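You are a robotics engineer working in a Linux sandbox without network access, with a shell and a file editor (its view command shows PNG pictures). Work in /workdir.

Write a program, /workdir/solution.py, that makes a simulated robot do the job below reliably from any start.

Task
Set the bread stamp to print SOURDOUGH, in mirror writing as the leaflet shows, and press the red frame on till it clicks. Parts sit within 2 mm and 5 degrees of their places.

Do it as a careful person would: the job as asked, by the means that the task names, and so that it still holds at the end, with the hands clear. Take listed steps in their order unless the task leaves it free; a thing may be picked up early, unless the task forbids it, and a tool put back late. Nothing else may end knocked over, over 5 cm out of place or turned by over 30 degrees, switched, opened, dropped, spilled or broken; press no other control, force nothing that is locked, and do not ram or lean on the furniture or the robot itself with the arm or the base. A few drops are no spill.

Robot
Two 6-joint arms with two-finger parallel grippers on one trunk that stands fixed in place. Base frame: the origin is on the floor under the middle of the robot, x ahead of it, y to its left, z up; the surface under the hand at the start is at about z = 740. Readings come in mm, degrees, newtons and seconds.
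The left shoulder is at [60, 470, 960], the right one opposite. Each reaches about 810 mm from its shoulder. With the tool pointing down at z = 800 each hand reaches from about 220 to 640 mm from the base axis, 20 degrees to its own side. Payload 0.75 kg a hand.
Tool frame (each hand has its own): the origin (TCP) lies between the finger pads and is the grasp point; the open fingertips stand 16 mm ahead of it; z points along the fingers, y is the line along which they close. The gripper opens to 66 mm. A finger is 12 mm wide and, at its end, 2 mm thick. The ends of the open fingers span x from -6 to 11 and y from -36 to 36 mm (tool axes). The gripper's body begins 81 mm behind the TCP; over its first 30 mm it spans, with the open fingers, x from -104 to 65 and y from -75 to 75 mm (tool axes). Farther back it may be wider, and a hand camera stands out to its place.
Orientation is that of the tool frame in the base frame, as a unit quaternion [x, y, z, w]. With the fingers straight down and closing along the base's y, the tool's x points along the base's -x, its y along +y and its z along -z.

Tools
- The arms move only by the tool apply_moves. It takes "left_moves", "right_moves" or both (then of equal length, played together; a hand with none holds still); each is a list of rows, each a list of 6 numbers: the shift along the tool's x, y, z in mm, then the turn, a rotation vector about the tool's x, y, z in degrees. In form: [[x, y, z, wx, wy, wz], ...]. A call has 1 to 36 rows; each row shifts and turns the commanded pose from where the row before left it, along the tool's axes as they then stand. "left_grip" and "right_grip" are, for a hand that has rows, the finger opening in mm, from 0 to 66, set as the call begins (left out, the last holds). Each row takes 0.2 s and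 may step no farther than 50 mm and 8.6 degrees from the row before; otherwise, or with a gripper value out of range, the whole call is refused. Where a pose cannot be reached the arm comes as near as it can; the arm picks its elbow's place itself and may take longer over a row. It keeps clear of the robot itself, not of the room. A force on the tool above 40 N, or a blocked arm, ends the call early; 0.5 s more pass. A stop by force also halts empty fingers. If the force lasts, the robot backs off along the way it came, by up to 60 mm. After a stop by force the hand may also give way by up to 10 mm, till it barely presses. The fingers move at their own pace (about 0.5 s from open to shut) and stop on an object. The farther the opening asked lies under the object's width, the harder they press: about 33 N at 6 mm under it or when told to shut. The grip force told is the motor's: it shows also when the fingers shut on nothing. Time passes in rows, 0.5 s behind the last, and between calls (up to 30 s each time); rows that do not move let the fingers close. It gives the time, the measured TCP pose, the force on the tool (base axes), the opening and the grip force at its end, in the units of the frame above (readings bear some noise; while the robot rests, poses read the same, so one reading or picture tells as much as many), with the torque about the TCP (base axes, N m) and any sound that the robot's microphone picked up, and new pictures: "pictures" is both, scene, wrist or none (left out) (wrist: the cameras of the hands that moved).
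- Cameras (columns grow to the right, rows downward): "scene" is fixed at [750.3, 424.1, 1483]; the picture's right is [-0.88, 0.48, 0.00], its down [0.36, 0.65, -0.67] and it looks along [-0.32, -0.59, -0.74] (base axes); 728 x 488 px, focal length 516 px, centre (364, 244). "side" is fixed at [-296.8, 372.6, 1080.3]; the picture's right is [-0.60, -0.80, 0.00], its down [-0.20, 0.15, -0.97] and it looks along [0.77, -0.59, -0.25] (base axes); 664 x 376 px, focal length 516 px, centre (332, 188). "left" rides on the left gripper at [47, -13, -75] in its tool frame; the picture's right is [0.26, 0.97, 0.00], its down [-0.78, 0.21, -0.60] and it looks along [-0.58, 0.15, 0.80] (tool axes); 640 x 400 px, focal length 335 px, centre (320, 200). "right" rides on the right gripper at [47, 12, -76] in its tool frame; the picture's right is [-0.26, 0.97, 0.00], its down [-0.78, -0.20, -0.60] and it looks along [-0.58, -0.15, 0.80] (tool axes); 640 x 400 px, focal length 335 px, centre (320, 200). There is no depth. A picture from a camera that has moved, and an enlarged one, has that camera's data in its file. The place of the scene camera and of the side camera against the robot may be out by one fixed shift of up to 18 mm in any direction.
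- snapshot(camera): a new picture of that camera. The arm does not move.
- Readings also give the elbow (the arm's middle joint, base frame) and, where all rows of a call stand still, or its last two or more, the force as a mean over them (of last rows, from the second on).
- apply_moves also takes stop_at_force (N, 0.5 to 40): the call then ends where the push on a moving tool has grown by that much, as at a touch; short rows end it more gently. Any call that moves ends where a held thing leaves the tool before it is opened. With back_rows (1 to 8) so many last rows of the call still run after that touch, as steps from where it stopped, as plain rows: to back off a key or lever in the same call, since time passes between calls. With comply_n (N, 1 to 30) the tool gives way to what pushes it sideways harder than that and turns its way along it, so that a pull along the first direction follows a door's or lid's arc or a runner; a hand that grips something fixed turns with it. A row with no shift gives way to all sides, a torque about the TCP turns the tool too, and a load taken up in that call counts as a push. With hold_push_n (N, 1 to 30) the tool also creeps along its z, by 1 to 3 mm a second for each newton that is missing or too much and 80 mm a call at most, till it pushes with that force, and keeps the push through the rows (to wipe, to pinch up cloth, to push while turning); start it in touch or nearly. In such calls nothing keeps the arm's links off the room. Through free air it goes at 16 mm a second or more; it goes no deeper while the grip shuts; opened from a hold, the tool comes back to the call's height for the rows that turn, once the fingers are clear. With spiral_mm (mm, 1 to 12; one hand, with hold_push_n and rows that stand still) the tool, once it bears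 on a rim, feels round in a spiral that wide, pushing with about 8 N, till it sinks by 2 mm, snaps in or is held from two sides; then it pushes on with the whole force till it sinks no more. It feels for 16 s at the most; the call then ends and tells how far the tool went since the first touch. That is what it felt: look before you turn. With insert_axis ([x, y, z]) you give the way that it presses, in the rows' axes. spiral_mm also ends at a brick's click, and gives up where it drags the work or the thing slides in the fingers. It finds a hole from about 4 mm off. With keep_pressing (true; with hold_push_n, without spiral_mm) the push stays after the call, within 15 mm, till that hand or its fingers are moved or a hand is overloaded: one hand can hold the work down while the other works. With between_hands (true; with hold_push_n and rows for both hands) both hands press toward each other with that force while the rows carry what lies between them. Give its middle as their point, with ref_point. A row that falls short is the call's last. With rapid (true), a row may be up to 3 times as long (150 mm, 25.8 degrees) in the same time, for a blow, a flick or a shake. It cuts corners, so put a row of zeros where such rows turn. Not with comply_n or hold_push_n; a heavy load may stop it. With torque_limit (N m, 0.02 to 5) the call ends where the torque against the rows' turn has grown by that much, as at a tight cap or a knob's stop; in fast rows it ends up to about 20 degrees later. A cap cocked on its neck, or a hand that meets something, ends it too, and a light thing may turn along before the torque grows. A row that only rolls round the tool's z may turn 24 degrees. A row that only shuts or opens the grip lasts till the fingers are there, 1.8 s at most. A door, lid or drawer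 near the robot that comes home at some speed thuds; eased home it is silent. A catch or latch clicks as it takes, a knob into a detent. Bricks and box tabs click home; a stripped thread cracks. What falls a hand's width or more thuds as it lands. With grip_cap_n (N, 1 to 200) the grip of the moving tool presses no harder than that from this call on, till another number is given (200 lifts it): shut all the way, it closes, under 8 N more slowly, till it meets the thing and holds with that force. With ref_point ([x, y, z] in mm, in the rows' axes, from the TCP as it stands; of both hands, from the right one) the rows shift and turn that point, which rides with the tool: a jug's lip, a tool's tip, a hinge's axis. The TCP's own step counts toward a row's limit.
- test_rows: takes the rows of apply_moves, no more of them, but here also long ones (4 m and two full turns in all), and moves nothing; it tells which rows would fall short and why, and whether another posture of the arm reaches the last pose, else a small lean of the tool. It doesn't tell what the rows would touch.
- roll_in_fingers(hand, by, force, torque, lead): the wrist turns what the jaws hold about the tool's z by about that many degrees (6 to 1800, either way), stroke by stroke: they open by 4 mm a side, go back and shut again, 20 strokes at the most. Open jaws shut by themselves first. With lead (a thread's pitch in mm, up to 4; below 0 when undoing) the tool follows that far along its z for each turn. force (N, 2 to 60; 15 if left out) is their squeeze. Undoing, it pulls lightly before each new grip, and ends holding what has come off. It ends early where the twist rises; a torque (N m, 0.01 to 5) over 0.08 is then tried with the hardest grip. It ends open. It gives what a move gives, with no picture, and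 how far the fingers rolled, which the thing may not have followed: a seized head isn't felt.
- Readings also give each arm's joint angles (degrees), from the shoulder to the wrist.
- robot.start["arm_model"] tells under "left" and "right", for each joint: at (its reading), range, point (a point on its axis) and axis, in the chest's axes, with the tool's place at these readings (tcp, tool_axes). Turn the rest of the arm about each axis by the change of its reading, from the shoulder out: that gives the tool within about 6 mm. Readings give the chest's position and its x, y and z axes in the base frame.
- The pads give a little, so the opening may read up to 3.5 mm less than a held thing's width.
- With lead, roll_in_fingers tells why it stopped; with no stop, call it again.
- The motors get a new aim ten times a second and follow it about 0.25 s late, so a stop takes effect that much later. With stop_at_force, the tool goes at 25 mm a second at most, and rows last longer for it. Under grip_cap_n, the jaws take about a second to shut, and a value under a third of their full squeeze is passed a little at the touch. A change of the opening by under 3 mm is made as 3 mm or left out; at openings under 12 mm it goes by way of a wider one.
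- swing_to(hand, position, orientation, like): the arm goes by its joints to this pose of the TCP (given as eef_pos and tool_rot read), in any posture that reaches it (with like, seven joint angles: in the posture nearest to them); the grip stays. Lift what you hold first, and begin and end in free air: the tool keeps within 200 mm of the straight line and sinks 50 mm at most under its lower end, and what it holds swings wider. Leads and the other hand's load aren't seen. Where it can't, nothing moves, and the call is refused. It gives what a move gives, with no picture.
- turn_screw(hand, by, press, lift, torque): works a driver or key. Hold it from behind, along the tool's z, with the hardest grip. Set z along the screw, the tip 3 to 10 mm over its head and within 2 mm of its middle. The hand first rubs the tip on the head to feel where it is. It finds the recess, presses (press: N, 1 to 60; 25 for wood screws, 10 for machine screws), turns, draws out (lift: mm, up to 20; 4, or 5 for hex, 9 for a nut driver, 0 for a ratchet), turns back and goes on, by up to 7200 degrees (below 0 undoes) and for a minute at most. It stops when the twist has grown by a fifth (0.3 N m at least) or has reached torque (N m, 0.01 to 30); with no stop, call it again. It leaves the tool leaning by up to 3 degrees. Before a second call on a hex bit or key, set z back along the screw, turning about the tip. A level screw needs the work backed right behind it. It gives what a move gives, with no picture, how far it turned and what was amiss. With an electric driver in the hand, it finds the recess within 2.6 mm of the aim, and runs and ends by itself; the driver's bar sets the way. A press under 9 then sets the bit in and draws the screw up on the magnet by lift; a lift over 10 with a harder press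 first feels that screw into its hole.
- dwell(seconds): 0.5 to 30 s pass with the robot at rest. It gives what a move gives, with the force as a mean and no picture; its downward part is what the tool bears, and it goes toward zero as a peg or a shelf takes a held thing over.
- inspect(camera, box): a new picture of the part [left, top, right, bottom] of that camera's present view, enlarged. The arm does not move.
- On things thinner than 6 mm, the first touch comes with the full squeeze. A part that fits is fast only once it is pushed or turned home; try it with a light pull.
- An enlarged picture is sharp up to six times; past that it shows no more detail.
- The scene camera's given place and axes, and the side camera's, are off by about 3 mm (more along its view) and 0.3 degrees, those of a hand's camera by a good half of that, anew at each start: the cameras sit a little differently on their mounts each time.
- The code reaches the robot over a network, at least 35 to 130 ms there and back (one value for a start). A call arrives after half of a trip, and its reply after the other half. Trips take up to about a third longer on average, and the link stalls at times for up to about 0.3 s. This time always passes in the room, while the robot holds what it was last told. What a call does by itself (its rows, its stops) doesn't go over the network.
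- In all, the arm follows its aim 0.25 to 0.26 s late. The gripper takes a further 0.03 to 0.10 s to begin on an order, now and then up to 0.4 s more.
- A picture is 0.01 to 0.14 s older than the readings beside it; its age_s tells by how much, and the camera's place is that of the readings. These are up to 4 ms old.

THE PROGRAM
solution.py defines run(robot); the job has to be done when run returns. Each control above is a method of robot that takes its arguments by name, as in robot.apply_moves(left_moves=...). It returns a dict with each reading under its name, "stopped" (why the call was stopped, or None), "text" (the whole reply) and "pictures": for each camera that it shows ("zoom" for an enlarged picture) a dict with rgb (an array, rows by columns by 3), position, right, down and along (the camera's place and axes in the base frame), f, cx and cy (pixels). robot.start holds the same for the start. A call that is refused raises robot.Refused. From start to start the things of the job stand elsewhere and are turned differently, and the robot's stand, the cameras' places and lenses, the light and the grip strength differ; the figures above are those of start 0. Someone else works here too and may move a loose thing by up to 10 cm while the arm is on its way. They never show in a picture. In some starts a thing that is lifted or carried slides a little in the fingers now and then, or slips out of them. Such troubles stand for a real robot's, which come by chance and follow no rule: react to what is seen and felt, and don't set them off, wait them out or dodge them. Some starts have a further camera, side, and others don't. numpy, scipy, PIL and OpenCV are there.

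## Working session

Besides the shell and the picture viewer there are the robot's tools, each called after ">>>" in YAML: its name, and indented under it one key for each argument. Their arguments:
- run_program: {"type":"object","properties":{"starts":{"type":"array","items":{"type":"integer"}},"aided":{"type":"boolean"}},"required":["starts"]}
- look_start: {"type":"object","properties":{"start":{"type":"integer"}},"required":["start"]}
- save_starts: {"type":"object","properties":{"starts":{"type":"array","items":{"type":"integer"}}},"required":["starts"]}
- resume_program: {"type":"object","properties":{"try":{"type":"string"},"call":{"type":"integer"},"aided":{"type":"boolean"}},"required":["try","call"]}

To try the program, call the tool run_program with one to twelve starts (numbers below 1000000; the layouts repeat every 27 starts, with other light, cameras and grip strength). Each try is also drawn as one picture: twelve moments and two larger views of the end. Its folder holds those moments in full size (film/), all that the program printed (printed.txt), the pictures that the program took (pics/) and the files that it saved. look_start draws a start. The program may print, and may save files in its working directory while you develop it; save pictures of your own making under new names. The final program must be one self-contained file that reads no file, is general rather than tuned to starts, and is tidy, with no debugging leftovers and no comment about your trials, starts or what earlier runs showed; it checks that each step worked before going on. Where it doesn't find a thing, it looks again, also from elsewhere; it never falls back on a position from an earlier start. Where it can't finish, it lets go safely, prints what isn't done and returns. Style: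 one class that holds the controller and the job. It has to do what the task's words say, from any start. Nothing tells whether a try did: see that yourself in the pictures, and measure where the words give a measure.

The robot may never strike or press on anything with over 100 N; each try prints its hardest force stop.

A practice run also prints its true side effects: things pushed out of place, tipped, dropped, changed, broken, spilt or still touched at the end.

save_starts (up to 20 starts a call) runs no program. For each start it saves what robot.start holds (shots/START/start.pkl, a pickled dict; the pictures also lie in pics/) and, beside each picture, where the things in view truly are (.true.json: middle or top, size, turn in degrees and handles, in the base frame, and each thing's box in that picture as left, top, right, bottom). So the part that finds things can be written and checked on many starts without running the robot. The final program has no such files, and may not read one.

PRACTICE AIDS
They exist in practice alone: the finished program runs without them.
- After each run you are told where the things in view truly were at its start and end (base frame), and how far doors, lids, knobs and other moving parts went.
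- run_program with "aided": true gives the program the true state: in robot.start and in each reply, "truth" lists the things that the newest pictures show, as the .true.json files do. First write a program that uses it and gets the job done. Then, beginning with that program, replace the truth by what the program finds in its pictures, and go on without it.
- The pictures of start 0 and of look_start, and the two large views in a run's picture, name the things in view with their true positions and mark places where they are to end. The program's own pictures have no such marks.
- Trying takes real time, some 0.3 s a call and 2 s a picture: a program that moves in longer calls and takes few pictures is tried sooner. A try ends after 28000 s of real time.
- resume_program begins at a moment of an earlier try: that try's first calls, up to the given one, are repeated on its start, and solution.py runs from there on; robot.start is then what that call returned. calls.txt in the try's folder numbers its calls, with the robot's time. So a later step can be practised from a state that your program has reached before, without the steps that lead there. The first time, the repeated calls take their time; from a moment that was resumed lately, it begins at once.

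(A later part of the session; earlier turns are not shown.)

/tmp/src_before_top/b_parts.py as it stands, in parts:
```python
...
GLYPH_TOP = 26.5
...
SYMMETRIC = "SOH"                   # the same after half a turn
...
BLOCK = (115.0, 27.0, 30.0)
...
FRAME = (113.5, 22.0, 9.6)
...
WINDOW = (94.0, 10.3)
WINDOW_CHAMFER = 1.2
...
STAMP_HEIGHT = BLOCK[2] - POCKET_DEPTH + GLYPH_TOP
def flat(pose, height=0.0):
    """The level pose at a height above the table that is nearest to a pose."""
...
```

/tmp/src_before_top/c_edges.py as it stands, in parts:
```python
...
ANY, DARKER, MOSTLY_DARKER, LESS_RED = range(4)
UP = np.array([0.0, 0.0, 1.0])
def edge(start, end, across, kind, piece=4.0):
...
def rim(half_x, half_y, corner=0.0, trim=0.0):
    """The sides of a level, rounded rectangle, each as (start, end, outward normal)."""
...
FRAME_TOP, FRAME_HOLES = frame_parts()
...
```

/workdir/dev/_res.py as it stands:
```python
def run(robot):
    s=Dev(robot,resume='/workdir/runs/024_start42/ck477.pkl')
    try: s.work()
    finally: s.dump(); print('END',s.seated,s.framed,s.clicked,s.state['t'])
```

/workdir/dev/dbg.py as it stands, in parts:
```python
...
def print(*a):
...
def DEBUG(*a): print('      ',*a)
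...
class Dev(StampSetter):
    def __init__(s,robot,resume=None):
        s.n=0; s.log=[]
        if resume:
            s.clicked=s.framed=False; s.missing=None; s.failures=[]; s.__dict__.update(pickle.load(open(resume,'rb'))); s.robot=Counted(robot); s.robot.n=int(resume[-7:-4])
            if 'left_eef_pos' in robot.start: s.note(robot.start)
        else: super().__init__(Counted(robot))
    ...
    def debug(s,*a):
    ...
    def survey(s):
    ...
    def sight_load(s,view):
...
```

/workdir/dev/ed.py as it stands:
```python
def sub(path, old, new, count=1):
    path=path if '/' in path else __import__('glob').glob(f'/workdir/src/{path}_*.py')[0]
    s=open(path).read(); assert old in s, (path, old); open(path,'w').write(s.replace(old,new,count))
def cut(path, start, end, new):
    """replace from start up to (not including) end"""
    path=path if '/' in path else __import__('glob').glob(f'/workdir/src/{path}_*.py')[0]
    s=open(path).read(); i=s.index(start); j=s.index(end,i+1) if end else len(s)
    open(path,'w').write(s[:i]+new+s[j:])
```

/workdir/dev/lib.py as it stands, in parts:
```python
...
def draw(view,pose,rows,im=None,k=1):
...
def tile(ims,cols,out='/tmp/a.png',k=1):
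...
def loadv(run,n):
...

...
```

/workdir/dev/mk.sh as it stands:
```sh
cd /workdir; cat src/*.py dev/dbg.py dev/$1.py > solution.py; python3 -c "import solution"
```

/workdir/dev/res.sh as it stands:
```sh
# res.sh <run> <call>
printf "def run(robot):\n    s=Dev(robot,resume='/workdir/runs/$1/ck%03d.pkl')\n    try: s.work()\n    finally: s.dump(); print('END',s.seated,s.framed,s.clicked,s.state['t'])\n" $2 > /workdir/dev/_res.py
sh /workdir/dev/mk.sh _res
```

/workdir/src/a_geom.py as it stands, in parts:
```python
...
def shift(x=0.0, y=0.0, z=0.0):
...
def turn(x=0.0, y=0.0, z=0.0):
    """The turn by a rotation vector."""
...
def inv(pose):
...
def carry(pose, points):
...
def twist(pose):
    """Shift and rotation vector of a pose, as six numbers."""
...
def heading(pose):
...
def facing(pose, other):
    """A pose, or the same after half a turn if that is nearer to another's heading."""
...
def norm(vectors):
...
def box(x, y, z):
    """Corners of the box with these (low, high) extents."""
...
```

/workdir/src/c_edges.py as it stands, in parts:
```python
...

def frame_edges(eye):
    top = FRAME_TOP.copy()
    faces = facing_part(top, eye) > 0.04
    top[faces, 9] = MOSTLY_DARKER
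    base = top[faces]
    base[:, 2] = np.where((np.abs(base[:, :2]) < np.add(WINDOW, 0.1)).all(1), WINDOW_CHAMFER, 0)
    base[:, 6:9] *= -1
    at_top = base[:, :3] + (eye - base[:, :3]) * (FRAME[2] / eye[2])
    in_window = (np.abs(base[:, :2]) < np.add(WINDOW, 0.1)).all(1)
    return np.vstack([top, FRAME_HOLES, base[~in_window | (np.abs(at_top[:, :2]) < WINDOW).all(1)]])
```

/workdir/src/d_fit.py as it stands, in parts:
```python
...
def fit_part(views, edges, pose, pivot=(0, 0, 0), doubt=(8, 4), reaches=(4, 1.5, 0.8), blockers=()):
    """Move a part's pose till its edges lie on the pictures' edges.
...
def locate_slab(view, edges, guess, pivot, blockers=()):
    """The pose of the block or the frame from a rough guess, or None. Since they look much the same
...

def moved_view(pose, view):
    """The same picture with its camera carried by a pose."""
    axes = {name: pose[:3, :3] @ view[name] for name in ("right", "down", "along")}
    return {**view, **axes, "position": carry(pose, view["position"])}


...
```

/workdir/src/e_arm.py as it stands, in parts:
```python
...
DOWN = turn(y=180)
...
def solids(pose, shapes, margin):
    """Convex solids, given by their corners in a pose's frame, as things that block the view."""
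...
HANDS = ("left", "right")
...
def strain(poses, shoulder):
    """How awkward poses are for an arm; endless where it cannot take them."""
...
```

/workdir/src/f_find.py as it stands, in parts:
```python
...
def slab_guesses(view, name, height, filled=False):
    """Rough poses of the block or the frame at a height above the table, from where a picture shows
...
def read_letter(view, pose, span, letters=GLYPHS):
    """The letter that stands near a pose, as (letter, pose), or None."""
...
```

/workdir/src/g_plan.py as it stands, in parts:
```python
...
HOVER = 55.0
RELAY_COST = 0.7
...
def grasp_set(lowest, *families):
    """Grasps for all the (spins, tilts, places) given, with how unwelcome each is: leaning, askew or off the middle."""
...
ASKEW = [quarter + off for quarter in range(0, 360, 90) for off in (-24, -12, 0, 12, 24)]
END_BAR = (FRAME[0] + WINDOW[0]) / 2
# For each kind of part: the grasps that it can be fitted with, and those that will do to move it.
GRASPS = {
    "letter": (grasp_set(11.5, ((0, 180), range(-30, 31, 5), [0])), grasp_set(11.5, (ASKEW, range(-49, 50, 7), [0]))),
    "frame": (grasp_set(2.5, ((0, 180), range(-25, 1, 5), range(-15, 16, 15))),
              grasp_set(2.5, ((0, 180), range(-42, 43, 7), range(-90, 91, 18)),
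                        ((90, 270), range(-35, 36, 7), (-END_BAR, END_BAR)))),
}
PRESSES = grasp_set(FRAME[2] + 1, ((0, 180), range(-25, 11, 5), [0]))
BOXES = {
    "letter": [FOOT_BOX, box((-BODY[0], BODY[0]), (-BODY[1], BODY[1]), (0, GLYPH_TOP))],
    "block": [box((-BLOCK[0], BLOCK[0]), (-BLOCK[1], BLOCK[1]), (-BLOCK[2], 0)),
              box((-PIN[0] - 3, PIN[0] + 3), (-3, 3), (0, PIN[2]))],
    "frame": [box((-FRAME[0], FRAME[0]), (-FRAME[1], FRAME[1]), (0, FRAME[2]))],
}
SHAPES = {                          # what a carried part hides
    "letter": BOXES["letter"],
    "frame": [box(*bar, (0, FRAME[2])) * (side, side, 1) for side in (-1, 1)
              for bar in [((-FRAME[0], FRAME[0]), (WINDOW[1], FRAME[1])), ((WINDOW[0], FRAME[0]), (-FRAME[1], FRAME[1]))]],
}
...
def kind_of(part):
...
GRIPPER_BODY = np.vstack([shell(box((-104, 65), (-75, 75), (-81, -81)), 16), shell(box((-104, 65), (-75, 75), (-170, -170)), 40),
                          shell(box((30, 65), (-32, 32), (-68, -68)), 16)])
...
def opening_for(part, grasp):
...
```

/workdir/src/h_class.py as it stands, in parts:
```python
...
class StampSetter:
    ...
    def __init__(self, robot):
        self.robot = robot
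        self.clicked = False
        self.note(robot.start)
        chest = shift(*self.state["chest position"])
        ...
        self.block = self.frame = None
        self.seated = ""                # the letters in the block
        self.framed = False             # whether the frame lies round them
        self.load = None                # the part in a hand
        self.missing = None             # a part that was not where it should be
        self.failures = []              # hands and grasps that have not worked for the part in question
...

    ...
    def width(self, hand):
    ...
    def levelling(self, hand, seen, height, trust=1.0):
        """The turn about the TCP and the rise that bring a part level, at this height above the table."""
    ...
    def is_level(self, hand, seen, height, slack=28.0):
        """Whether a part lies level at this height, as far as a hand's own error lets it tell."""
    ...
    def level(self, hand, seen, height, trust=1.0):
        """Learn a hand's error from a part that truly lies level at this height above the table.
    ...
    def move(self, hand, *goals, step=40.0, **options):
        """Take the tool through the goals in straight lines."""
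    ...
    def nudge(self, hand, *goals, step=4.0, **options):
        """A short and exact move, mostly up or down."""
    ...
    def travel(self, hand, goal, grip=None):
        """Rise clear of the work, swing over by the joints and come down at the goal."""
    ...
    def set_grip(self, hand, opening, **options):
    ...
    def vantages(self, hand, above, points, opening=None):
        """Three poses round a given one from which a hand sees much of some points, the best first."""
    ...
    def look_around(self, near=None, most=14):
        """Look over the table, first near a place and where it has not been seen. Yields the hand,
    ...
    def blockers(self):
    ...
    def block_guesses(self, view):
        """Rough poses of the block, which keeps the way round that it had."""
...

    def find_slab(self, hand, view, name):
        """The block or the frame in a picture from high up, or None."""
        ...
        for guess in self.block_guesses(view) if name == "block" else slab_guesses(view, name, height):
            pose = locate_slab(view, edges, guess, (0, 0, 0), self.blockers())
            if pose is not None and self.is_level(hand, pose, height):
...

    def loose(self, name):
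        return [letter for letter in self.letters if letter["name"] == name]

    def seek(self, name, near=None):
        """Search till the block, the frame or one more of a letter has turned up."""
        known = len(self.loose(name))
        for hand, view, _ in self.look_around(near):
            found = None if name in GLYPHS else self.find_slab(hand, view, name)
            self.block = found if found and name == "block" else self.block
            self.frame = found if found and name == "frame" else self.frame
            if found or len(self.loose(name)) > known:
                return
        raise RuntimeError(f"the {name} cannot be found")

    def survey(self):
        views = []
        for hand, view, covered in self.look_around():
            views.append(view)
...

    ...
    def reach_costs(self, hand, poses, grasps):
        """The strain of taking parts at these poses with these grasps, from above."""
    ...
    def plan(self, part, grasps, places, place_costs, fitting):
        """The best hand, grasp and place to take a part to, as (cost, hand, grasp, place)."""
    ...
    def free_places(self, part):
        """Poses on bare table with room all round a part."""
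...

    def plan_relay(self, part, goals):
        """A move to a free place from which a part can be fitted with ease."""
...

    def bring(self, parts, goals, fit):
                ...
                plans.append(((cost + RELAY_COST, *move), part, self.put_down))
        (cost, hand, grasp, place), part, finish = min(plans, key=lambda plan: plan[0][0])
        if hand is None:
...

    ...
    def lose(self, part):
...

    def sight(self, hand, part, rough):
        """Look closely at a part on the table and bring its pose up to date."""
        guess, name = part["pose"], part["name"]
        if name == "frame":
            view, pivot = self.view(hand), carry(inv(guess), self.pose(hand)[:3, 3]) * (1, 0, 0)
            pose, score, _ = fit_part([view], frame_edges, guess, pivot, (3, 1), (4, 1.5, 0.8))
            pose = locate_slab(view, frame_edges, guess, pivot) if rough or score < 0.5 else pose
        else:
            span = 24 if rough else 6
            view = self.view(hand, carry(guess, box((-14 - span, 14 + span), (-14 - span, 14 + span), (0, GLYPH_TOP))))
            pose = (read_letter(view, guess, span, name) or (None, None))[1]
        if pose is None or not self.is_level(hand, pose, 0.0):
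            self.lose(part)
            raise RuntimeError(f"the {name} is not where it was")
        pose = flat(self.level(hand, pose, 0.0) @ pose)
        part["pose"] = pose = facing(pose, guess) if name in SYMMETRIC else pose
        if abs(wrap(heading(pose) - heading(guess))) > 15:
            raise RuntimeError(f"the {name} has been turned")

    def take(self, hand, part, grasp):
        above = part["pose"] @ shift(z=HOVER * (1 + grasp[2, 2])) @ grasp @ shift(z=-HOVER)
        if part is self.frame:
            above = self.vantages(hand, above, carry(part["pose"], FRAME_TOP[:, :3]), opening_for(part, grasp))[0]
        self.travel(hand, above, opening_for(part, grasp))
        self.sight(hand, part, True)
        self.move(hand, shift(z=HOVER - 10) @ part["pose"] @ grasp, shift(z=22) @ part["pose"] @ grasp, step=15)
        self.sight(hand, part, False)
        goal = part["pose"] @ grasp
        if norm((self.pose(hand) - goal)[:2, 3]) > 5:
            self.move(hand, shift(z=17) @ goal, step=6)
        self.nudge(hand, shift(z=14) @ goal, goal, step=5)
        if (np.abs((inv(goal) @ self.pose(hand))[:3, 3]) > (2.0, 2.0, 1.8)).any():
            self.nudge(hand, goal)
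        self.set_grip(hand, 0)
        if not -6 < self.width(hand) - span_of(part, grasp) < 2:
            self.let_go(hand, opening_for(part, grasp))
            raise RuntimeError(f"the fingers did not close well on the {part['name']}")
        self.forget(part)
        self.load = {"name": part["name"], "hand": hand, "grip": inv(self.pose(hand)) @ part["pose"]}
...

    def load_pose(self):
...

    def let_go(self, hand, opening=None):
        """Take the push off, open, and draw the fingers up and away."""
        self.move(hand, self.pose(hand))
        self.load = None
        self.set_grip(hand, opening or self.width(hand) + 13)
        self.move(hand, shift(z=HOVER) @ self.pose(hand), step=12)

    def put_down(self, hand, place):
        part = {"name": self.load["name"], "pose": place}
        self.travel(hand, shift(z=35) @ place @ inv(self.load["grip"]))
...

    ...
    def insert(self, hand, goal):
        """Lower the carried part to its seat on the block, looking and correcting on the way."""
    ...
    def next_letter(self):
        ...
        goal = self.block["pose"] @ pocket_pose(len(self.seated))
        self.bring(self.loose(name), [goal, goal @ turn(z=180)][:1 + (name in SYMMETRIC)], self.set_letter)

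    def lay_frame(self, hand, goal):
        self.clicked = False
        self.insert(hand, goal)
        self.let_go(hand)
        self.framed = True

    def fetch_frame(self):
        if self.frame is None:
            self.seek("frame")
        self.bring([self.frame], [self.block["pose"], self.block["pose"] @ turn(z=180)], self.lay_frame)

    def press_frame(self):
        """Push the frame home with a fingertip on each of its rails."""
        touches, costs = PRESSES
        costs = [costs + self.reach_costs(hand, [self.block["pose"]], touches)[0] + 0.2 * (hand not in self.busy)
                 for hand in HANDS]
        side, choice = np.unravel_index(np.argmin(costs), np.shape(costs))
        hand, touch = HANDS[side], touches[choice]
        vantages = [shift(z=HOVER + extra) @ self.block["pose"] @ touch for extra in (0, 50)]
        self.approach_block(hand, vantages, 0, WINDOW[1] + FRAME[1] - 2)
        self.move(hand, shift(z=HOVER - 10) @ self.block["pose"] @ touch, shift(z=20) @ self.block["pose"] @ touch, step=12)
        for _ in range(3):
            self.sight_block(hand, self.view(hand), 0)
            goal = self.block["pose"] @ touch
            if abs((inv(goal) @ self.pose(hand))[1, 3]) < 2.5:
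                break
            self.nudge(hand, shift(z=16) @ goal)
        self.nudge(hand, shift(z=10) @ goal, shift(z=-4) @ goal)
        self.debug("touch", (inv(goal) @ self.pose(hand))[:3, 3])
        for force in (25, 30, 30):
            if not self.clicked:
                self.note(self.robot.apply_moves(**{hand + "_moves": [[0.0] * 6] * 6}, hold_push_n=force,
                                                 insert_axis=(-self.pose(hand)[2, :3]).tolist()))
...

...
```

View /tmp/a.png

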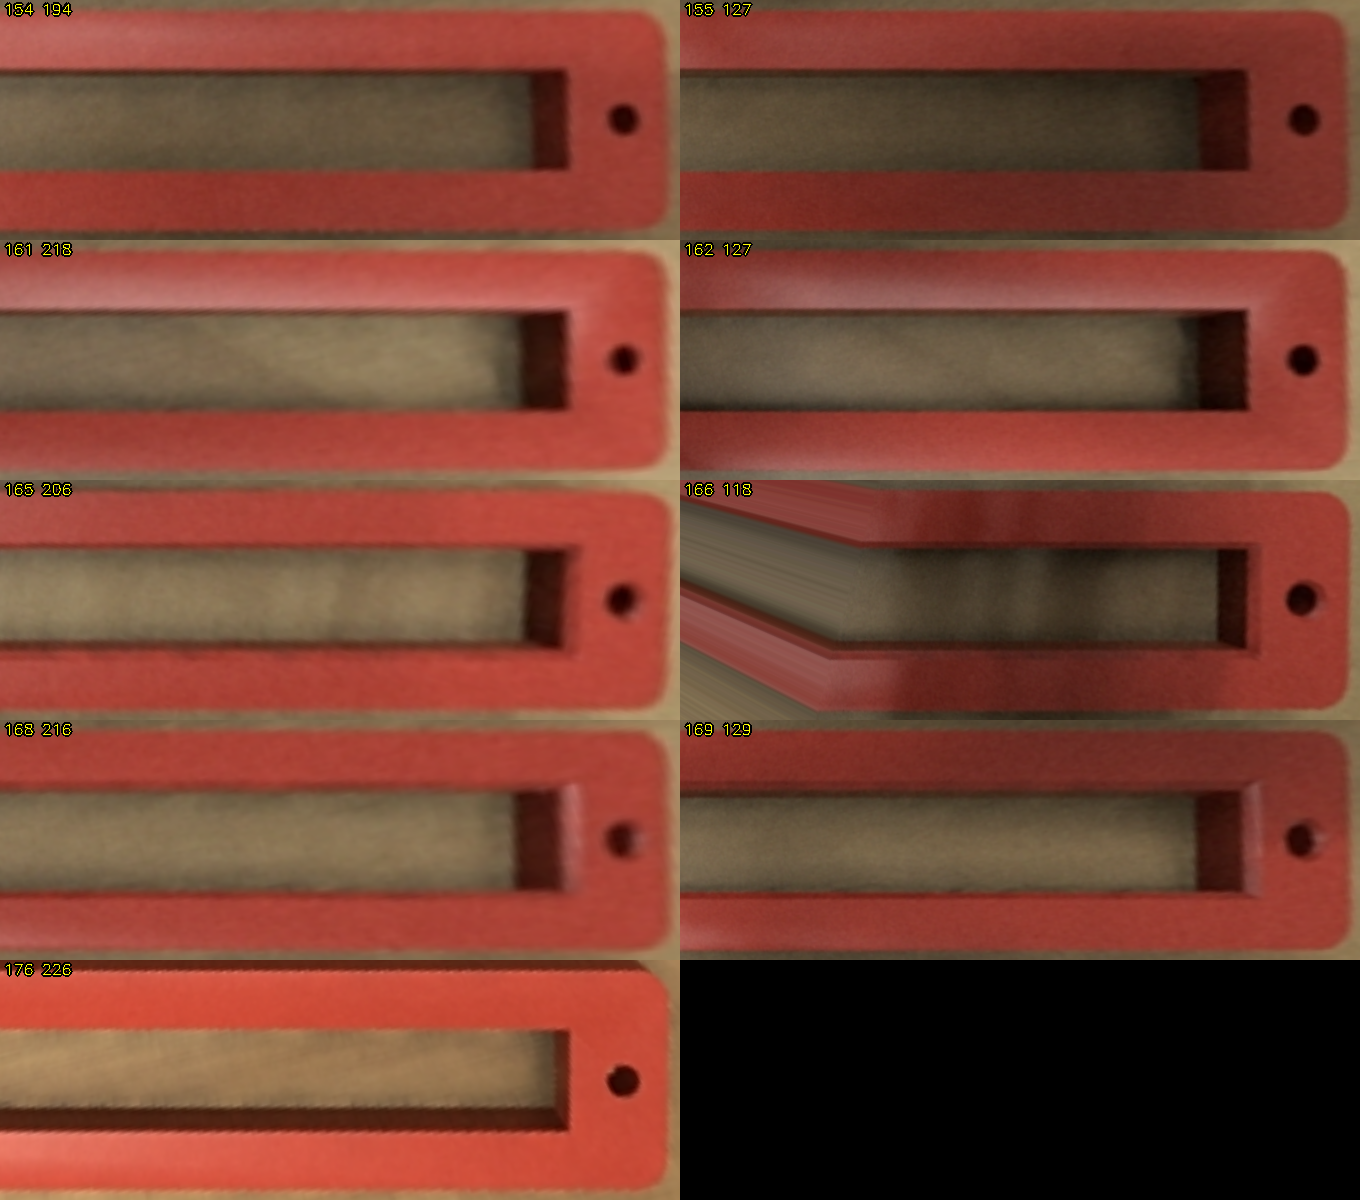

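```bash
cd /workdir && cp -r src /tmp/src_027 && mkdir -p dev/keep && cp -r src dev/keep/src_027 && cat > /tmp/p1.py <<'EOF'
exec(open('/workdir/dev/ed.py').read())
# ---- edges of the underside
sub('c','''def frame_edges(eye):''','''# The bevel round the window, which only the underside has.
FRAME_BEVEL = np.vstack([edge(start + UP * FRAME[2], end + UP * FRAME[2], out, ANY, 5)
                         for start, end, out in rim(*np.add(WINDOW, WINDOW_CHAMFER), trim=2.0)])


def frame_edges(eye):''')
sub('d','''def moved_view(pose, view):''','''def locate_fallen_frame(view, guess, pivot):
    """The pose of a frame that may lie on other things, from a rough guess, or None."""
    fits = [fit_part([view], frame_edges, guess @ turn(roll, pitch), pivot, (25, 12), (14, 8, 4, 1.5, 0.8))
            for roll, pitch in itertools.product((0, -30, 30), (0, -14, 14))]
    return locate_slab(view, frame_edges, max(fits, key=evidence)[0], pivot)


def shows_underside(view, pose):
    """Whether a close picture of one end of the frame shows the bevel round its window."""
    def outer_edges(eye):
        rows = frame_edges(eye)
        return rows[(np.abs(rows[:, :2]) > np.add(WINDOW, 1.0)).any(1)]

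    pose = fit_part([view], outer_edges, pose, (0, 0, 0), (1.0, 0.7), (2, 0.8))[0]
    score = fit_part([view], lambda eye: FRAME_BEVEL, pose, (0, 0, 0), (0.1, 0.02), (0.5,))[1]
    DEBUG("bevel", round(score, 2))
    return score > 0.2


def moved_view(pose, view):''')
# ---- grasps
cut('g','# For each kind of part: the grasps','PRESSES =','''# For each kind of part: the grasps that it can be fitted with, and those that will do to move it.
FITTING = {"letter": grasp_set(11.5, ((0, 180), range(-30, 31, 5), [0])),
           "frame": grasp_set(2.5, ((0, 180), range(-25, 1, 5), range(-15, 16, 15)))}
MOVING = {"letter": grasp_set(11.5, (ASKEW, range(-49, 50, 7), [0])),
          "frame": grasp_set(2.5, ((0, 180), range(-42, 43, 7), range(-90, 91, 18)),
                             ((90, 270), range(-35, 36, 7), (-END_BAR, END_BAR)))}
# The frame is turned over by an end, which the hand takes at a slant and swings across till it stands on its edge.
TURNING = grasp_set(2.5, ((90, 270), [38], (-END_BAR, END_BAR)))
ON_EDGE = [shift(0, side * FRAME[1], FRAME[1]) @ turn(x=side * 92) for side in (-1, 1)]
''')
sub('h','''        self.framed = False             # whether the frame lies round them
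''','''        self.framed = False             # whether the frame lies round them
        self.upside_down = False        # whether the frame has been seen to be
''')
cut('h','    def find_slab(self','    def loose(self','''    def find_slab(self, hand, view, name, blockers=()):
        """The block or the frame on the table, in a picture from high up, or None."""
        edges, height = (self.block_model, BLOCK[2]) if name == "block" else (frame_edges, 0.0)
        for guess in self.block_guesses(view) if name == "block" else slab_guesses(view, name, height):
            pose = locate_slab(view, edges, guess, (0, 0, 0), [*self.blockers(), *blockers])
            if pose is not None and self.is_level(hand, pose, height):
                return {"name": name, "pose": flat(self.levelling(hand, pose, height) @ pose, height)}
        return None

    def find_fallen_frame(self, hand, view):
        """The frame, however it lies, in a picture from high up, or None. The block in the same picture
        tells how the two lie to each other."""
        for guess in slab_guesses(view, "frame", 0.0) + slab_guesses(view, "frame", STAMP_HEIGHT - 10):
            pose = locate_fallen_frame(view, guess, (0, 0, 0))
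            if pose is None:
                continue
            block = locate_slab(view, self.block_model, self.block["pose"], (0, 0, 0), solids(pose, SHAPES["frame"], 1.5))
            if block is not None and self.is_level(hand, block, BLOCK[2]):
                change = self.level(hand, block, BLOCK[2])
                self.block["pose"], pose = flat(change @ block, BLOCK[2]), change @ pose
            self.debug("fallen", twist(pose), block is not None and twist(inv(self.block["pose"]) @ pose))
            return {"name": "frame", "pose": pose, "fallen": True}
        return None

''')
cut('h','    def seek(self','    def survey(self','''    def seek(self, name, near=None):
        """Search till the block, the frame or one more of a letter has turned up."""
        known = len(self.loose(name))
        for hand, view, _ in self.look_around(near):
            if name == "block" and (found := self.find_slab(hand, view, name)):
                self.block = found
            elif name == "frame" and (found := self.find_fallen_frame(hand, view)):
                self.frame = found
            elif len(self.loose(name)) <= known:
                continue
            return
        raise RuntimeError(f"the {name} cannot be found")

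''')
sub('h','def find_slab(self, hand, view, name, blockers=()):','def find_slab(self, hand, view, name):')
sub('h','[*self.blockers(), *blockers]','self.blockers()')
cut('h','    def plan_relay(self','        (cost, hand, grasp, place), part, finish','''    def plan_relay(self, part, grasps, goals):
        """A move to a free place from which a part can be taken to a goal with ease."""
        grasps, grasp_costs = grasps
        places, costs = self.free_places(part)
        onward = np.min([self.reach_costs(hand, places, grasps) + self.reach_costs(hand, goals, grasps).min(0) + grasp_costs
                         for hand in HANDS], axis=(0, 2))
        costs = costs + onward + norm(places[:, :2, 3] - goals[0][:2, 3]) / 1500
        good = costs < costs.min(initial=np.inf) + 1.0
        return self.plan(part, MOVING[kind_of(part)], places[good], costs[good], False)

    def bring(self, parts, grasps, goals, fit):
        """Fit one of these parts at one of the goals, or first move it to where that can be done."""
        plans = [(self.plan(part, grasps, goals, np.zeros(len(goals)), True), part, fit) for part in parts]
        if min(plan[0][0] for plan in plans) > RELAY_COST:
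            for part in parts:
                cost, *move = self.plan_relay(part, grasps, goals)
                plans.append(((cost + RELAY_COST, *move), part, self.put_down))
''')
cut('h','    def sight(self, hand, part, rough)','        self.set_grip(hand, 0)','''    def sight(self, hand, part, rough):
        """Look closely at a loose part and bring its pose up to date."""
        guess, name, fallen = part["pose"], part["name"], "fallen" in part
        if name == "frame":
            view, pivot = self.view(hand), carry(inv(guess), self.pose(hand)[:3, 3]) * (1, 0, 0)
            pose, score, _ = fit_part([view], frame_edges, guess, pivot, (3, 1 + 2 * fallen), (4, 1.5, 0.8))
            if rough or score < 0.5:
                pose = locate_fallen_frame(view, guess, pivot) if fallen else locate_slab(view, frame_edges, guess, pivot)
        else:
            span = 24 if rough else 6
            view = self.view(hand, carry(guess, box((-14 - span, 14 + span), (-14 - span, 14 + span), (0, GLYPH_TOP))))
            pose = (read_letter(view, guess, span, name) or (None, None))[1]
        if pose is None or not (fallen or self.is_level(hand, pose, 0.0)):
            self.lose(part)
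            raise RuntimeError(f"the {name} is not where it was")
        if not fallen:
            pose = flat(self.level(hand, pose, 0.0) @ pose)
        part["pose"] = pose = facing(pose, guess) if name in SYMMETRIC else pose
        if norm(twist(inv(guess) @ pose)[3:]) > 15:
            raise RuntimeError(f"the {name} has been turned")

    def take(self, hand, part, grasp):
        def tool_at(height):
            return part["pose"] @ shift(z=height) @ grasp

        above = tool_at(HOVER * (1 + grasp[2, 2])) @ shift(z=-HOVER)
        if part is self.frame:
            above = self.vantages(hand, above, carry(part["pose"], FRAME_TOP[:, :3]), opening_for(part, grasp))[0]
        self.travel(hand, above, opening_for(part, grasp))
        self.sight(hand, part, True)
        self.move(hand, tool_at(HOVER - 10), tool_at(22), step=15)
        self.sight(hand, part, False)
        if norm((inv(part["pose"]) @ (self.pose(hand) - tool_at(0)))[:2, 3]) > 5:
            self.move(hand, tool_at(17), step=6)
        self.nudge(hand, tool_at(14), tool_at(0), step=5)
        if (np.abs((inv(tool_at(0)) @ self.pose(hand))[:3, 3]) > (2.0, 2.0, 1.8)).any():
            self.nudge(hand, tool_at(0))
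''')
cut('h','    def let_go(self','    def put_down(self','''    def let_go(self, hand, opening=None):
        """Take the push off, open, and draw the fingers off the part and up."""
        off = 20 * (self.load_pose()[:3, 2] if self.load else UP)
        self.move(hand, self.pose(hand))
        self.load = None
        self.set_grip(hand, opening or self.width(hand) + 13)
        self.move(hand, shift(*off) @ self.pose(hand), shift(*off[:2], HOVER) @ self.pose(hand), step=12)

''')
sub('h','self.bring(self.loose(name), [goal,','self.bring(self.loose(name), FITTING["letter"], [goal,')
cut('h','    def lay_frame(self','    def press_frame(self','''    def lay_frame(self, hand, goal):
        self.sight_load(self.view(hand))
        end = carry(facing(self.load_pose(), self.pose(hand)), box((-FRAME[0] - 5, -65), (-27, 27), (0, FRAME[2])))
        self.upside_down = shows_underside(self.view(hand, end), self.load_pose())
        if self.upside_down:
            raise RuntimeError("the frame is upside down")
        self.clicked = False
        self.insert(hand, goal)
        self.let_go(hand)
        self.framed = True

    def turn_over(self, hand, place):
        """Stand the frame on its edge, and tip it on over with the fingertips."""
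        self.put_down(hand, place)
        self.lose(self.frame)
        self.upside_down = False
        over = shift(*place[:3, 3] + UP * (FRAME[1] + 2))
        pushes = np.array([over @ turn(z=heading(place) + spin) @ DOWN for spin in range(0, 360, 30)])
        push = pushes[np.argmin(strain(pushes, self.shoulder[hand]))]
        self.travel(hand, shift(*-28 * place[:3, 2]) @ push, 0)
        self.move(hand, shift(*20 * place[:3, 2]) @ push, shift(z=HOVER) @ push, step=6)

    def fetch_frame(self):
        if self.frame is None:
            self.seek("frame")
        if self.upside_down:
            places = [place @ stand for place in self.free_places(self.frame)[0] for stand in ON_EDGE]
            self.bring([self.frame], TURNING, places, self.turn_over)
        else:
            self.bring([self.frame], FITTING["frame"], [self.block["pose"], self.block["pose"] @ turn(z=180)], self.lay_frame)

''')
sub('/workdir/dev/dbg.py','s.failures=[]; ','s.failures=[]; s.upside_down=False; ')
EOF
python3 /tmp/p1.py && sh dev/mk.sh full && cat > /tmp/t.py <<'EOF'
exec(open('/workdir/dev/lib.py').read())
for g in TURNING[0]:
    print('grasp z',g[:3,2],'x',g[:3,0],'pos',g[:3,3],'body',carry(g,GRIPPER_BODY)[:,2].min())
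    for s in ON_EDGE:
        t=s@g; print('    ',t[:3,2],t[:3,3],'body',carry(t,GRIPPER_BODY)[:,2].min().round(1),'frame',carry(s,BOXES['frame'][0]).min(0),carry(s,BOXES['frame'][0]).max(0),'n',s[:3,2])
EOF
python3 /tmp/t.py
```

```text
grasp z [-0.   -0.62 -0.79] x [-0.   -0.79  0.62] pos [-103.75    6.77   19.28] body 18.29438778027471
     [-0.   -0.77  0.64] [-103.75   -2.97   14.56] body -164.9 frame [-113.5   -22.77   -0.32] [113.5  -11.64  43.99] n [ 0.    1.   -0.03]
     [-0.    0.81 -0.59] [-103.75    2.49   28.1 ] body 13.9 frame [-113.5    11.64   -0.32] [113.5   22.77  43.99] n [ 0.   -1.   -0.03]
grasp z [-0.   -0.62 -0.79] x [-0.   -0.79  0.62] pos [103.75   6.77  19.28] body 18.29438778027471
     [-0.   -0.77  0.64] [103.75  -2.97  14.56] body -164.9 frame [-113.5   -22.77   -0.32] [113.5  -11.64  43.99] n [ 0.    1.   -0.03]
     [-0.    0.81 -0.59] [103.75   2.49  28.1 ] body 13.9 frame [-113.5    11.64   -0.32] [113.5   22.77  43.99] n [ 0.   -1.   -0.03]
grasp z [ 0.    0.62 -0.79] x [0.   0.79 0.62] pos [-103.75   -6.77   19.28] body 18.29438778027471
     [ 0.   -0.81 -0.59] [-103.75   -2.49   28.1 ] body 13.9 frame [-113.5   -22.77   -0.32] [113.5  -11.64  43.99] n [ 0.    1.   -0.03]
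     [0.   0.77 0.64] [-103.75    2.97   14.56] body -164.9 frame [-113.5    11.64   -0.32] [113.5   22.77  43.99] n [ 0.   -1.   -0.03]
grasp z [ 0.    0.62 -0.79] x [0.   0.79 0.62] pos [103.75  -6.77  19.28] body 18.29438778027471
     [ 0.   -0.81 -0.59] [103.75  -2.49  28.1 ] body 13.9 frame [-113.5   -22.77   -0.32] [113.5  -11.64  43.99] n [ 0.    1.   -0.03]
     [0.   0.77 0.64] [103.75   2.97  14.56] body -164.9 frame [-113.5    11.64   -0.32] [113.5   22.77  43.99] n [ 0.   -1.   -0.03]
```

```bash
cd /workdir && ls runs/024_start45/ck4* && sh dev/res.sh 024_start45 473
```

```text
runs/024_start45/ck400.pkl
runs/024_start45/ck408.pkl
runs/024_start45/ck437.pkl
runs/024_start45/ck448.pkl
runs/024_start45/ck455.pkl
runs/024_start45/ck463.pkl
runs/024_start45/ck473.pkl
runs/024_start45/ck477.pkl
runs/024_start45/ck494.pkl
```

>>> resume_program:
  try: "024_start45"
  call: 473

```text
start 45: the program ran to its end; ended at 904 s after 86 calls; force stops 0; side effects: bs e10 was pushed out of place; picture: runs/028_start45/film.png
truly, at the start (base frame, mm): bread stamp block middle [478.0, -120.0, 758.0], turned -91.0 degrees; letter s block middle [282.0, -170.0, 753.0], turned 22.0 degrees; letter o block middle [500.0, 55.0, 753.0], turned 125.0 degrees; letter u block middle [437.0, -335.0, 753.0], turned 41.0 degrees; letter r block middle [405.0, 110.0, 753.0], turned 124.0 degrees; letter d block middle [393.0, -238.0, 753.0], turned 133.0 degrees; letter o block middle [400.0, -167.0, 753.0], turned 174.0 degrees; letter u block middle [533.0, 157.0, 753.0], turned -39.0 degrees; letter g block middle [388.0, 22.0, 753.0], turned -33.0 degrees; letter h block middle [437.0, 39.0, 753.0], turned -100.0 degrees; stamp frame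 middle [557.0, -216.0, 745.0], turned 91.0 degrees; letter y block middle [327.0, -105.0, 753.0], turned -85.0 degrees; thermometer middle [362.0, 255.0, 748.0], turned -82.0 degrees; letter e block middle [482.0, -285.0, 753.0], turned -98.0 degrees; green mailer right inner wall middle [401.0, 354.0, 741.0], turned to 0.0 degrees (shut 90.0, open 0.0); salt box middle [537.0, 330.0, 748.0], turned -98.0 degrees
truly, at the end (base frame, mm): bread stamp block middle [479.0, -114.0, 758.0], turned -92.0 degrees; letter s block middle [476.0, -198.0, 774.0], turned -91.0 degrees; letter o block middle [479.0, -94.0, 774.0], turned -92.0 degrees; letter u block middle [477.0, -156.0, 774.0], turned -92.0 degrees; letter r block middle [478.0, -135.0, 774.0], turned -92.0 degrees; letter d block middle [478.0, -114.0, 774.0], turned -92.0 degrees; letter o block middle [476.0, -177.0, 774.0], turned -92.0 degrees; letter u block middle [480.0, -73.0, 774.0], turned -92.0 degrees; letter g block middle [480.0, -52.0, 774.0], turned -92.0 degrees; letter h block middle [481.0, -30.0, 774.0], turned -92.0 degrees; stamp frame middle [479.0, -114.0, 774.0], turned 88.0 degrees; green mailer right front ear middle [320.0, 427.0, 741.0], turned to -0.0 degrees (shut 90.0, open 0.0); green mailer right outer wall middle [401.0, 418.0, 741.0], turned to -0.0 degrees (shut 90.0, open 0.0); green mailer right wall top middle [401.0, 385.0, 741.0], turned to 0.0 degrees (shut 90.0, open 0.0); green mailer right inner wall middle [401.0, 354.0, 741.0], turned to 0.0 degrees (shut 90.0, open 0.0); green mailer middle [401.0, 540.0, 741.0], turned -90.0 degrees
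truly, parts that move: green mailer right inner wall turns from 90 (shut) to 0 (open) degrees: 0 at the start, 0 to 0 on the way, 0 at the end; green mailer right front ear turns from 90 (shut) to 0 (open) degrees: -0 at the start, -0 to -0 on the way, -0 at the end; green mailer right outer wall turns from 90 (shut) to 0 (open) degrees: -0 at the start, -0 to -0 on the way, -0 at the end; green mailer right wall top turns from 90 (shut) to 0 (open) degrees: 0 at the start, 0 to 0 on the way, 0 at the end; green mailer right back ear turns from 90 (shut) to 0 (open) degrees: 0 at the start, 0 to 0 on the way, 0 at the end
Done: the stamp prints SOURDOUGH, and the frame has clicked home.
END SOURDOUGH True True 904.2
```

```bash
cd /workdir && grep -v -E "^   t=|block |off |frame in hand|load moved" runs/028_start45/dbg.txt | cut -c1-200; grep -E "^   t=" runs/028_start45/dbg.txt | awk '{print}' | sed -n 8,30p | cut -c1-170
```

```text
      checkpoint 473 step
       pitch [95, 116] 0.92
       pitch [76, 331] 0.79
      v164 fallen [ 497.2  -277.72  731.82    1.16   -7.35 -170.42] [161.83  25.28 -38.18   4.42  -3.09 -78.32]
      checkpoint 477 step
TAKE right frame [ 497. -278.] -171 spin 180 tilt -10 x 17 q [ 27.  47.  88. -10.  37.  25.] cpu 10.5
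       pitch [73, 91] 0.91
   width 43.0
       bevel 0.21
Setback: the frame is upside down
      checkpoint 487 step
      checkpoint 495 step
TAKE right frame [ 396. -352.] -60 spin 90 tilt 38 x 104 q [ 10.  63.  64. -11.  91. -17.] cpu 14.4
       pitch [56, 97] 0.84
   width 18.2
      checkpoint 514 step
       pitch [72, 114] 0.86
       pitch [43, 82] 0.76
      v173 fallen [ 299.4  -288.53  750.55   -7.18    2.69  -91.26] [ 173.54 -176.07  -19.45   -6.2    -2.98    1.05]
      checkpoint 517 step
TAKE right frame [ 299. -289.] -91 spin -0 tilt -0 x -0 q [ 34.  33. 116.   7.  38. 120.] cpu 22.3
       pitch [74, 117] 0.93
   width 43.0
       bevel 0.08
       pitch [54, 230] 0.8
      v182 wiggle
      checkpoint 546 step
       pitch [71, 235] 0.78
      v185 touch [1.56 1.36 2.49]
HEARD 553 ['heard: snap'] None {}
      v185 pressed 25 [1.63 2.66 3.99] [-5.79, -5.62, 19.62]
Done: the stamp prints SOURDOUGH, and the frame has clicked home.
END SOURDOUGH True True 904.2
   t=779.4 #492 r n=4 err [2.62 0.11 3.73] q [-0.02 -0.54 -0.13 -0.09  0.05  0.18] F [-2.0, -1.7, 10.0]
   t=780.5 #493 r n=1 err [-0.4 -0.2  0.2] q [ 0.02 -0.05  0.03 -0.15  0.08  0.05] F [-2.4, -0.7, -3.8]
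   t=783.9 #495 r n=5 err [ 1.98 -0.14  1.2 ] q [-0.03 -0.01 -0.33 -0.12  0.11 -0.21] F [0.0, -0.6, -5.6]
   t=790.2 #497 r n=17 err [-0.56  0.43  0.27] q [ 0.01 -0.14  0.19  0.16 -0.1  -0.17] F [1.1, -0.2, 2.2]
   t=794.3 #499 r n=10 err [ 2.5   0.21 -0.22] q [-0.03  0.4  -0.83 -0.03  0.32 -0.1 ] F [-9.0, -3.0, 4.0]
   t=796.4 #501 r n=5 err [ 0.27  0.3  -0.64] q [-0.03  0.41 -0.55  0.12  0.5  -0.04] F [-9.9, -1.2, 3.9]
   t=799.3 #503 r n=3 err [ 1.5  0.5 -0.1] q [ 0.01 -0.05 -0.11  0.04 -0.31  0.05] F [7.5, 1.7, -6.2]
   t=806.7 #505 r n=28 err [ 1.75  1.63 -0.17] q [ 0.1   0.01 -0.4  -0.13 -0.25  0.15] F [-7.2, -5.1, 2.9]
   t=808.4 #507 r n=3 err [2.6  0.06 0.06] q [-0.11  0.07 -0.46 -0.25  0.03 -0.12] F [1.7, 1.4, 1.9]
   t=810.2 #508 r n=4 err [ 1.51 -0.51  6.15] q [-0.09 -0.66 -0.13 -0.21  0.79  0.13] F [-4.7, -5.2, 12.0]
   t=811.4 #509 r n=1 err [0.1 0.1 0.1] q [-0.   -0.07  0.07  0.01 -0.11  0.1 ] F [5.8, 3.7, -3.2]
   t=815.1 #511 r n=7 err [1.91 0.58 1.3 ] q [-0.06 -0.28 -0.13 -0.11 -0.26  0.03] F [9.1, 6.3, -5.9]
   t=820.8 #513 r n=19 err [0.48 1.4  0.82] q [ 0.06 -0.04 -0.22  0.18  0.17  0.33] F [1.2, -0.1, 2.7]
   t=825.4 #514 r n=18 err [2.5 1.1 1.2] q [-0.16 -0.02 -0.31  0.04 -0.1  -0.17] F [5.1, 2.7, -3.7]
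   t=828.9 #516 r n=7 err [ 1.2  3.7 -2.7] q [ 0.34  0.94 -0.41  0.34 -0.08  0.2 ] F [2.8, 2.0, -1.8]
   t=842.9 #519 r n=31 err [-0.17 -0.67  1.18] q [ 0.01 -0.24  0.1  -0.14  0.09 -0.27] F [0.2, -1.2, -1.3]
   t=847.8 #521 r n=10 err [-0.98 -0.77  0.5 ] q [-0.15 -0.26  0.3   0.39 -0.08 -0.42] F [0.6, 0.3, 3.0]
   t=849.3 #523 r n=2 err [1.03 1.84 1.04] q [ 0.16 -0.14 -0.1   0.04 -0.2   0.05] F [-4.9, -2.1, 3.4]
   t=851.1 #524 r n=4 err [2.15 1.1  0.73] q [-0.   -0.1  -0.08 -0.17 -0.4  -0.11] F [-1.2, -0.2, 3.8]
   t=852.3 #525 r n=1 err [-0.18 -0.42 -0.37] q [-0.05  0.08 -0.02  0.01  0.09 -0.06] F [-5.1, -3.4, 2.8]
   t=855.2 #527 r n=3 err [2.8 2.1 2.3] q [ 0.11 -0.17 -0.46 -0.28  0.14  0.02] F [0.1, 0.4, -6.7]
   t=859.1 #531 r n=9 err [0.27 2.18 4.09] q [ 0.19 -0.13 -0.56 -0.1   0.38 -0.02] F [-11.3, -8.7, -0.8]
   t=864.7 #533 r n=3 err [-2.32 -1.94 -4.15] q [-0.06  0.36  0.18  0.15  0.4  -0.31] F [-11.3, -9.5, -0.2]
```

View /workdir/runs/028_start45/film.png

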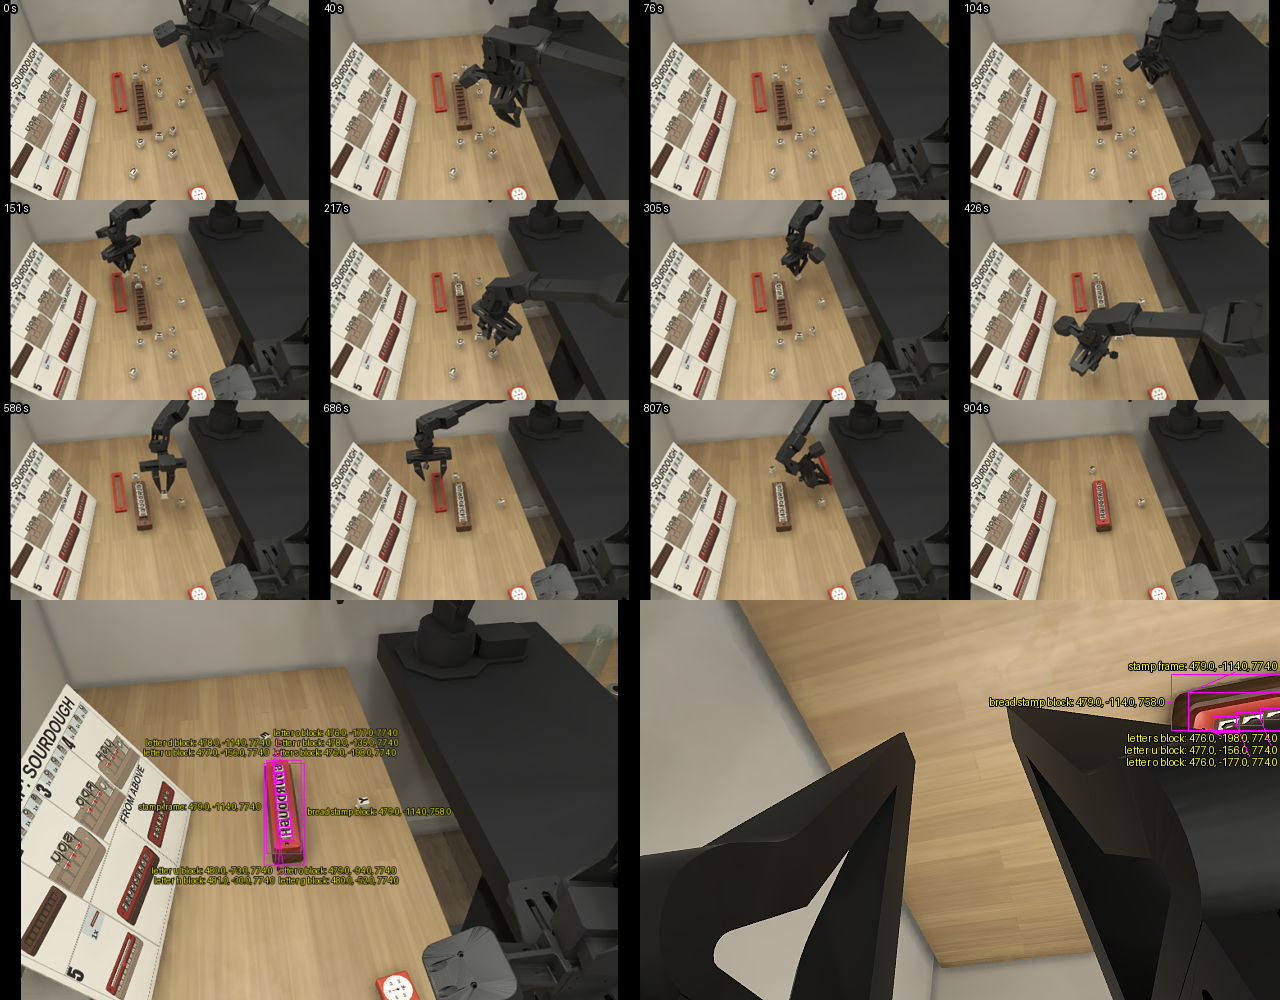

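```bash
cd /workdir && cat > dev/t22.py <<'EOF'
exec(open('/workdir/dev/lib.py').read())
import re
def bevel_views(run):
    out=[]
    for f in sorted(glob.glob(f'/workdir/runs/{run}/v*.pkl')):
        v=pickle.load(open(f,'rb'))
        if v['load'] and v['load']['name']=='frame' and v['f']>500: out.append(loadv(f'/workdir/runs/{run}',int(f[-7:-4])))
    return out
if __name__=='__main__':
  ims=[]
  for v in bevel_views('028_start45'):
    pose=v['tool']@v['load']['grip']
    def outer_edges(eye):
        rows = frame_edges(eye)
        return rows[(np.abs(rows[:, :2]) > np.add(WINDOW, 1.0)).any(1)]
    pose,s,r=fit_part([v],outer_edges,pose,(0,0,0),(1,.7),(2,.8))
    p2,s2,r2=fit_part([v],lambda e:FRAME_BEVEL,pose,(0,0,0),(.1,.02),(.5,))
    ims+=[v['rgb'],draw(v,p2,r2,draw(v,pose,r))]; print(v['n'],v['f'],s,s2)
  tile(ims,2)
EOF
python3 dev/t22.py
```

```text
168 1674.7 0.7698715094956612 0.20962944489343294
177 1313.5 0.9319255821533999 0.07644528305252389
```

View /tmp/a.png

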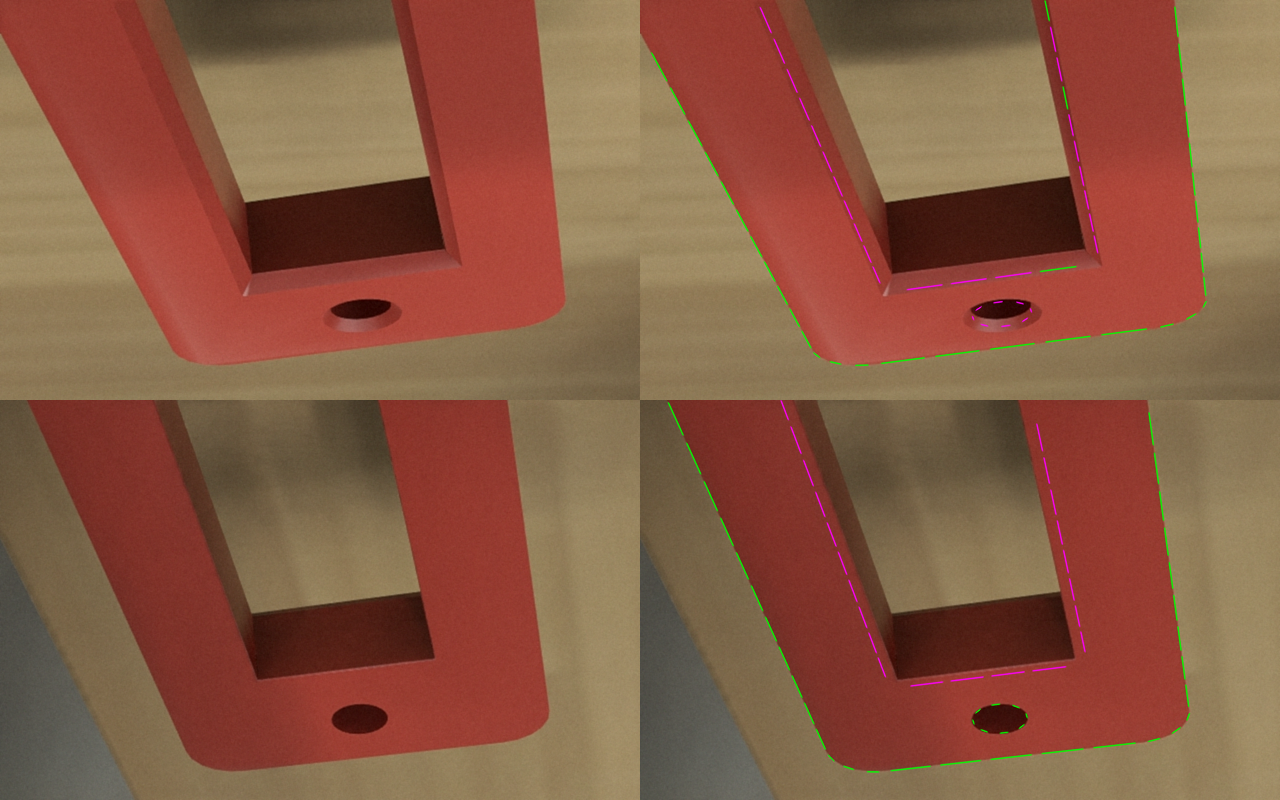

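```bash
cd /workdir && cat > /tmp/p2.py <<'EOF'
exec(open('/workdir/dev/ed.py').read())
cut('c','# The bevel round the window','def frame_edges(eye):','')
cut('d','def shows_underside(','def moved_view(','''def shows_underside(view, pose):
    """Whether a close picture of an end of the frame shows the side on which its holes are countersunk."""
    def outline(eye):
        rows = frame_edges(eye)
        return rows[(np.abs(rows[:, :2]) > np.subtract(FRAME[:2], 3.0)).any(1)]

    pose, outline_score, _ = fit_part([view], outline, pose, (0, 0, 0), (1.0, 0.7), (2, 0.8))
    _, score, samples = fit_part([view], lambda eye: FRAME_HOLES, pose, (0, 0, 0), (0.15, 0.02), (0.5,))
    DEBUG("hole", round(outline_score, 2), round(score, 2), len(samples))
    return outline_score > 0.5 and len(samples) > 0 and score < 0.35


''')
EOF
python3 /tmp/p2.py && cat > /tmp/t.py <<'EOF'
exec(open('/workdir/dev/t22.py').read().replace("__name__=='__main__'","0"))
for v in bevel_views('028_start45'): print(shows_underside(v,v['tool']@v['load']['grip']))
EOF
python3 /tmp/t.py; grep -n -E "checkpoint|TAKE" runs/027_start47/dbg.txt | tail -8
```

```text
       hole 0.96 0.04 8
True
       hole 0.95 0.84 8
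False
263:TAKE right G [ 299. -246.] -34 spin -0 tilt 5 x 1 q [ 42.  32. 114.   2.  36.  75.] cpu 52.8
299:      checkpoint 288 step
300:TAKE right H [586. -67.] 144 spin -90 tilt -28 x 0 q [ 36.  71.  42.   8.  41. -24.] cpu 61.2
312:      checkpoint 304 step
313:TAKE right H [372. -64.] 90 spin -0 tilt -5 x -1 q [ 53.  55.  68.  -0.  54. -37.] cpu 62.0
342:      checkpoint 329 step
343:TAKE right frame [ 592. -253.] -85 spin 180 tilt -5 x 16 q [ 20.  68.  45.   2.  65. -76.] cpu 70.5
378:      checkpoint 355 step
```

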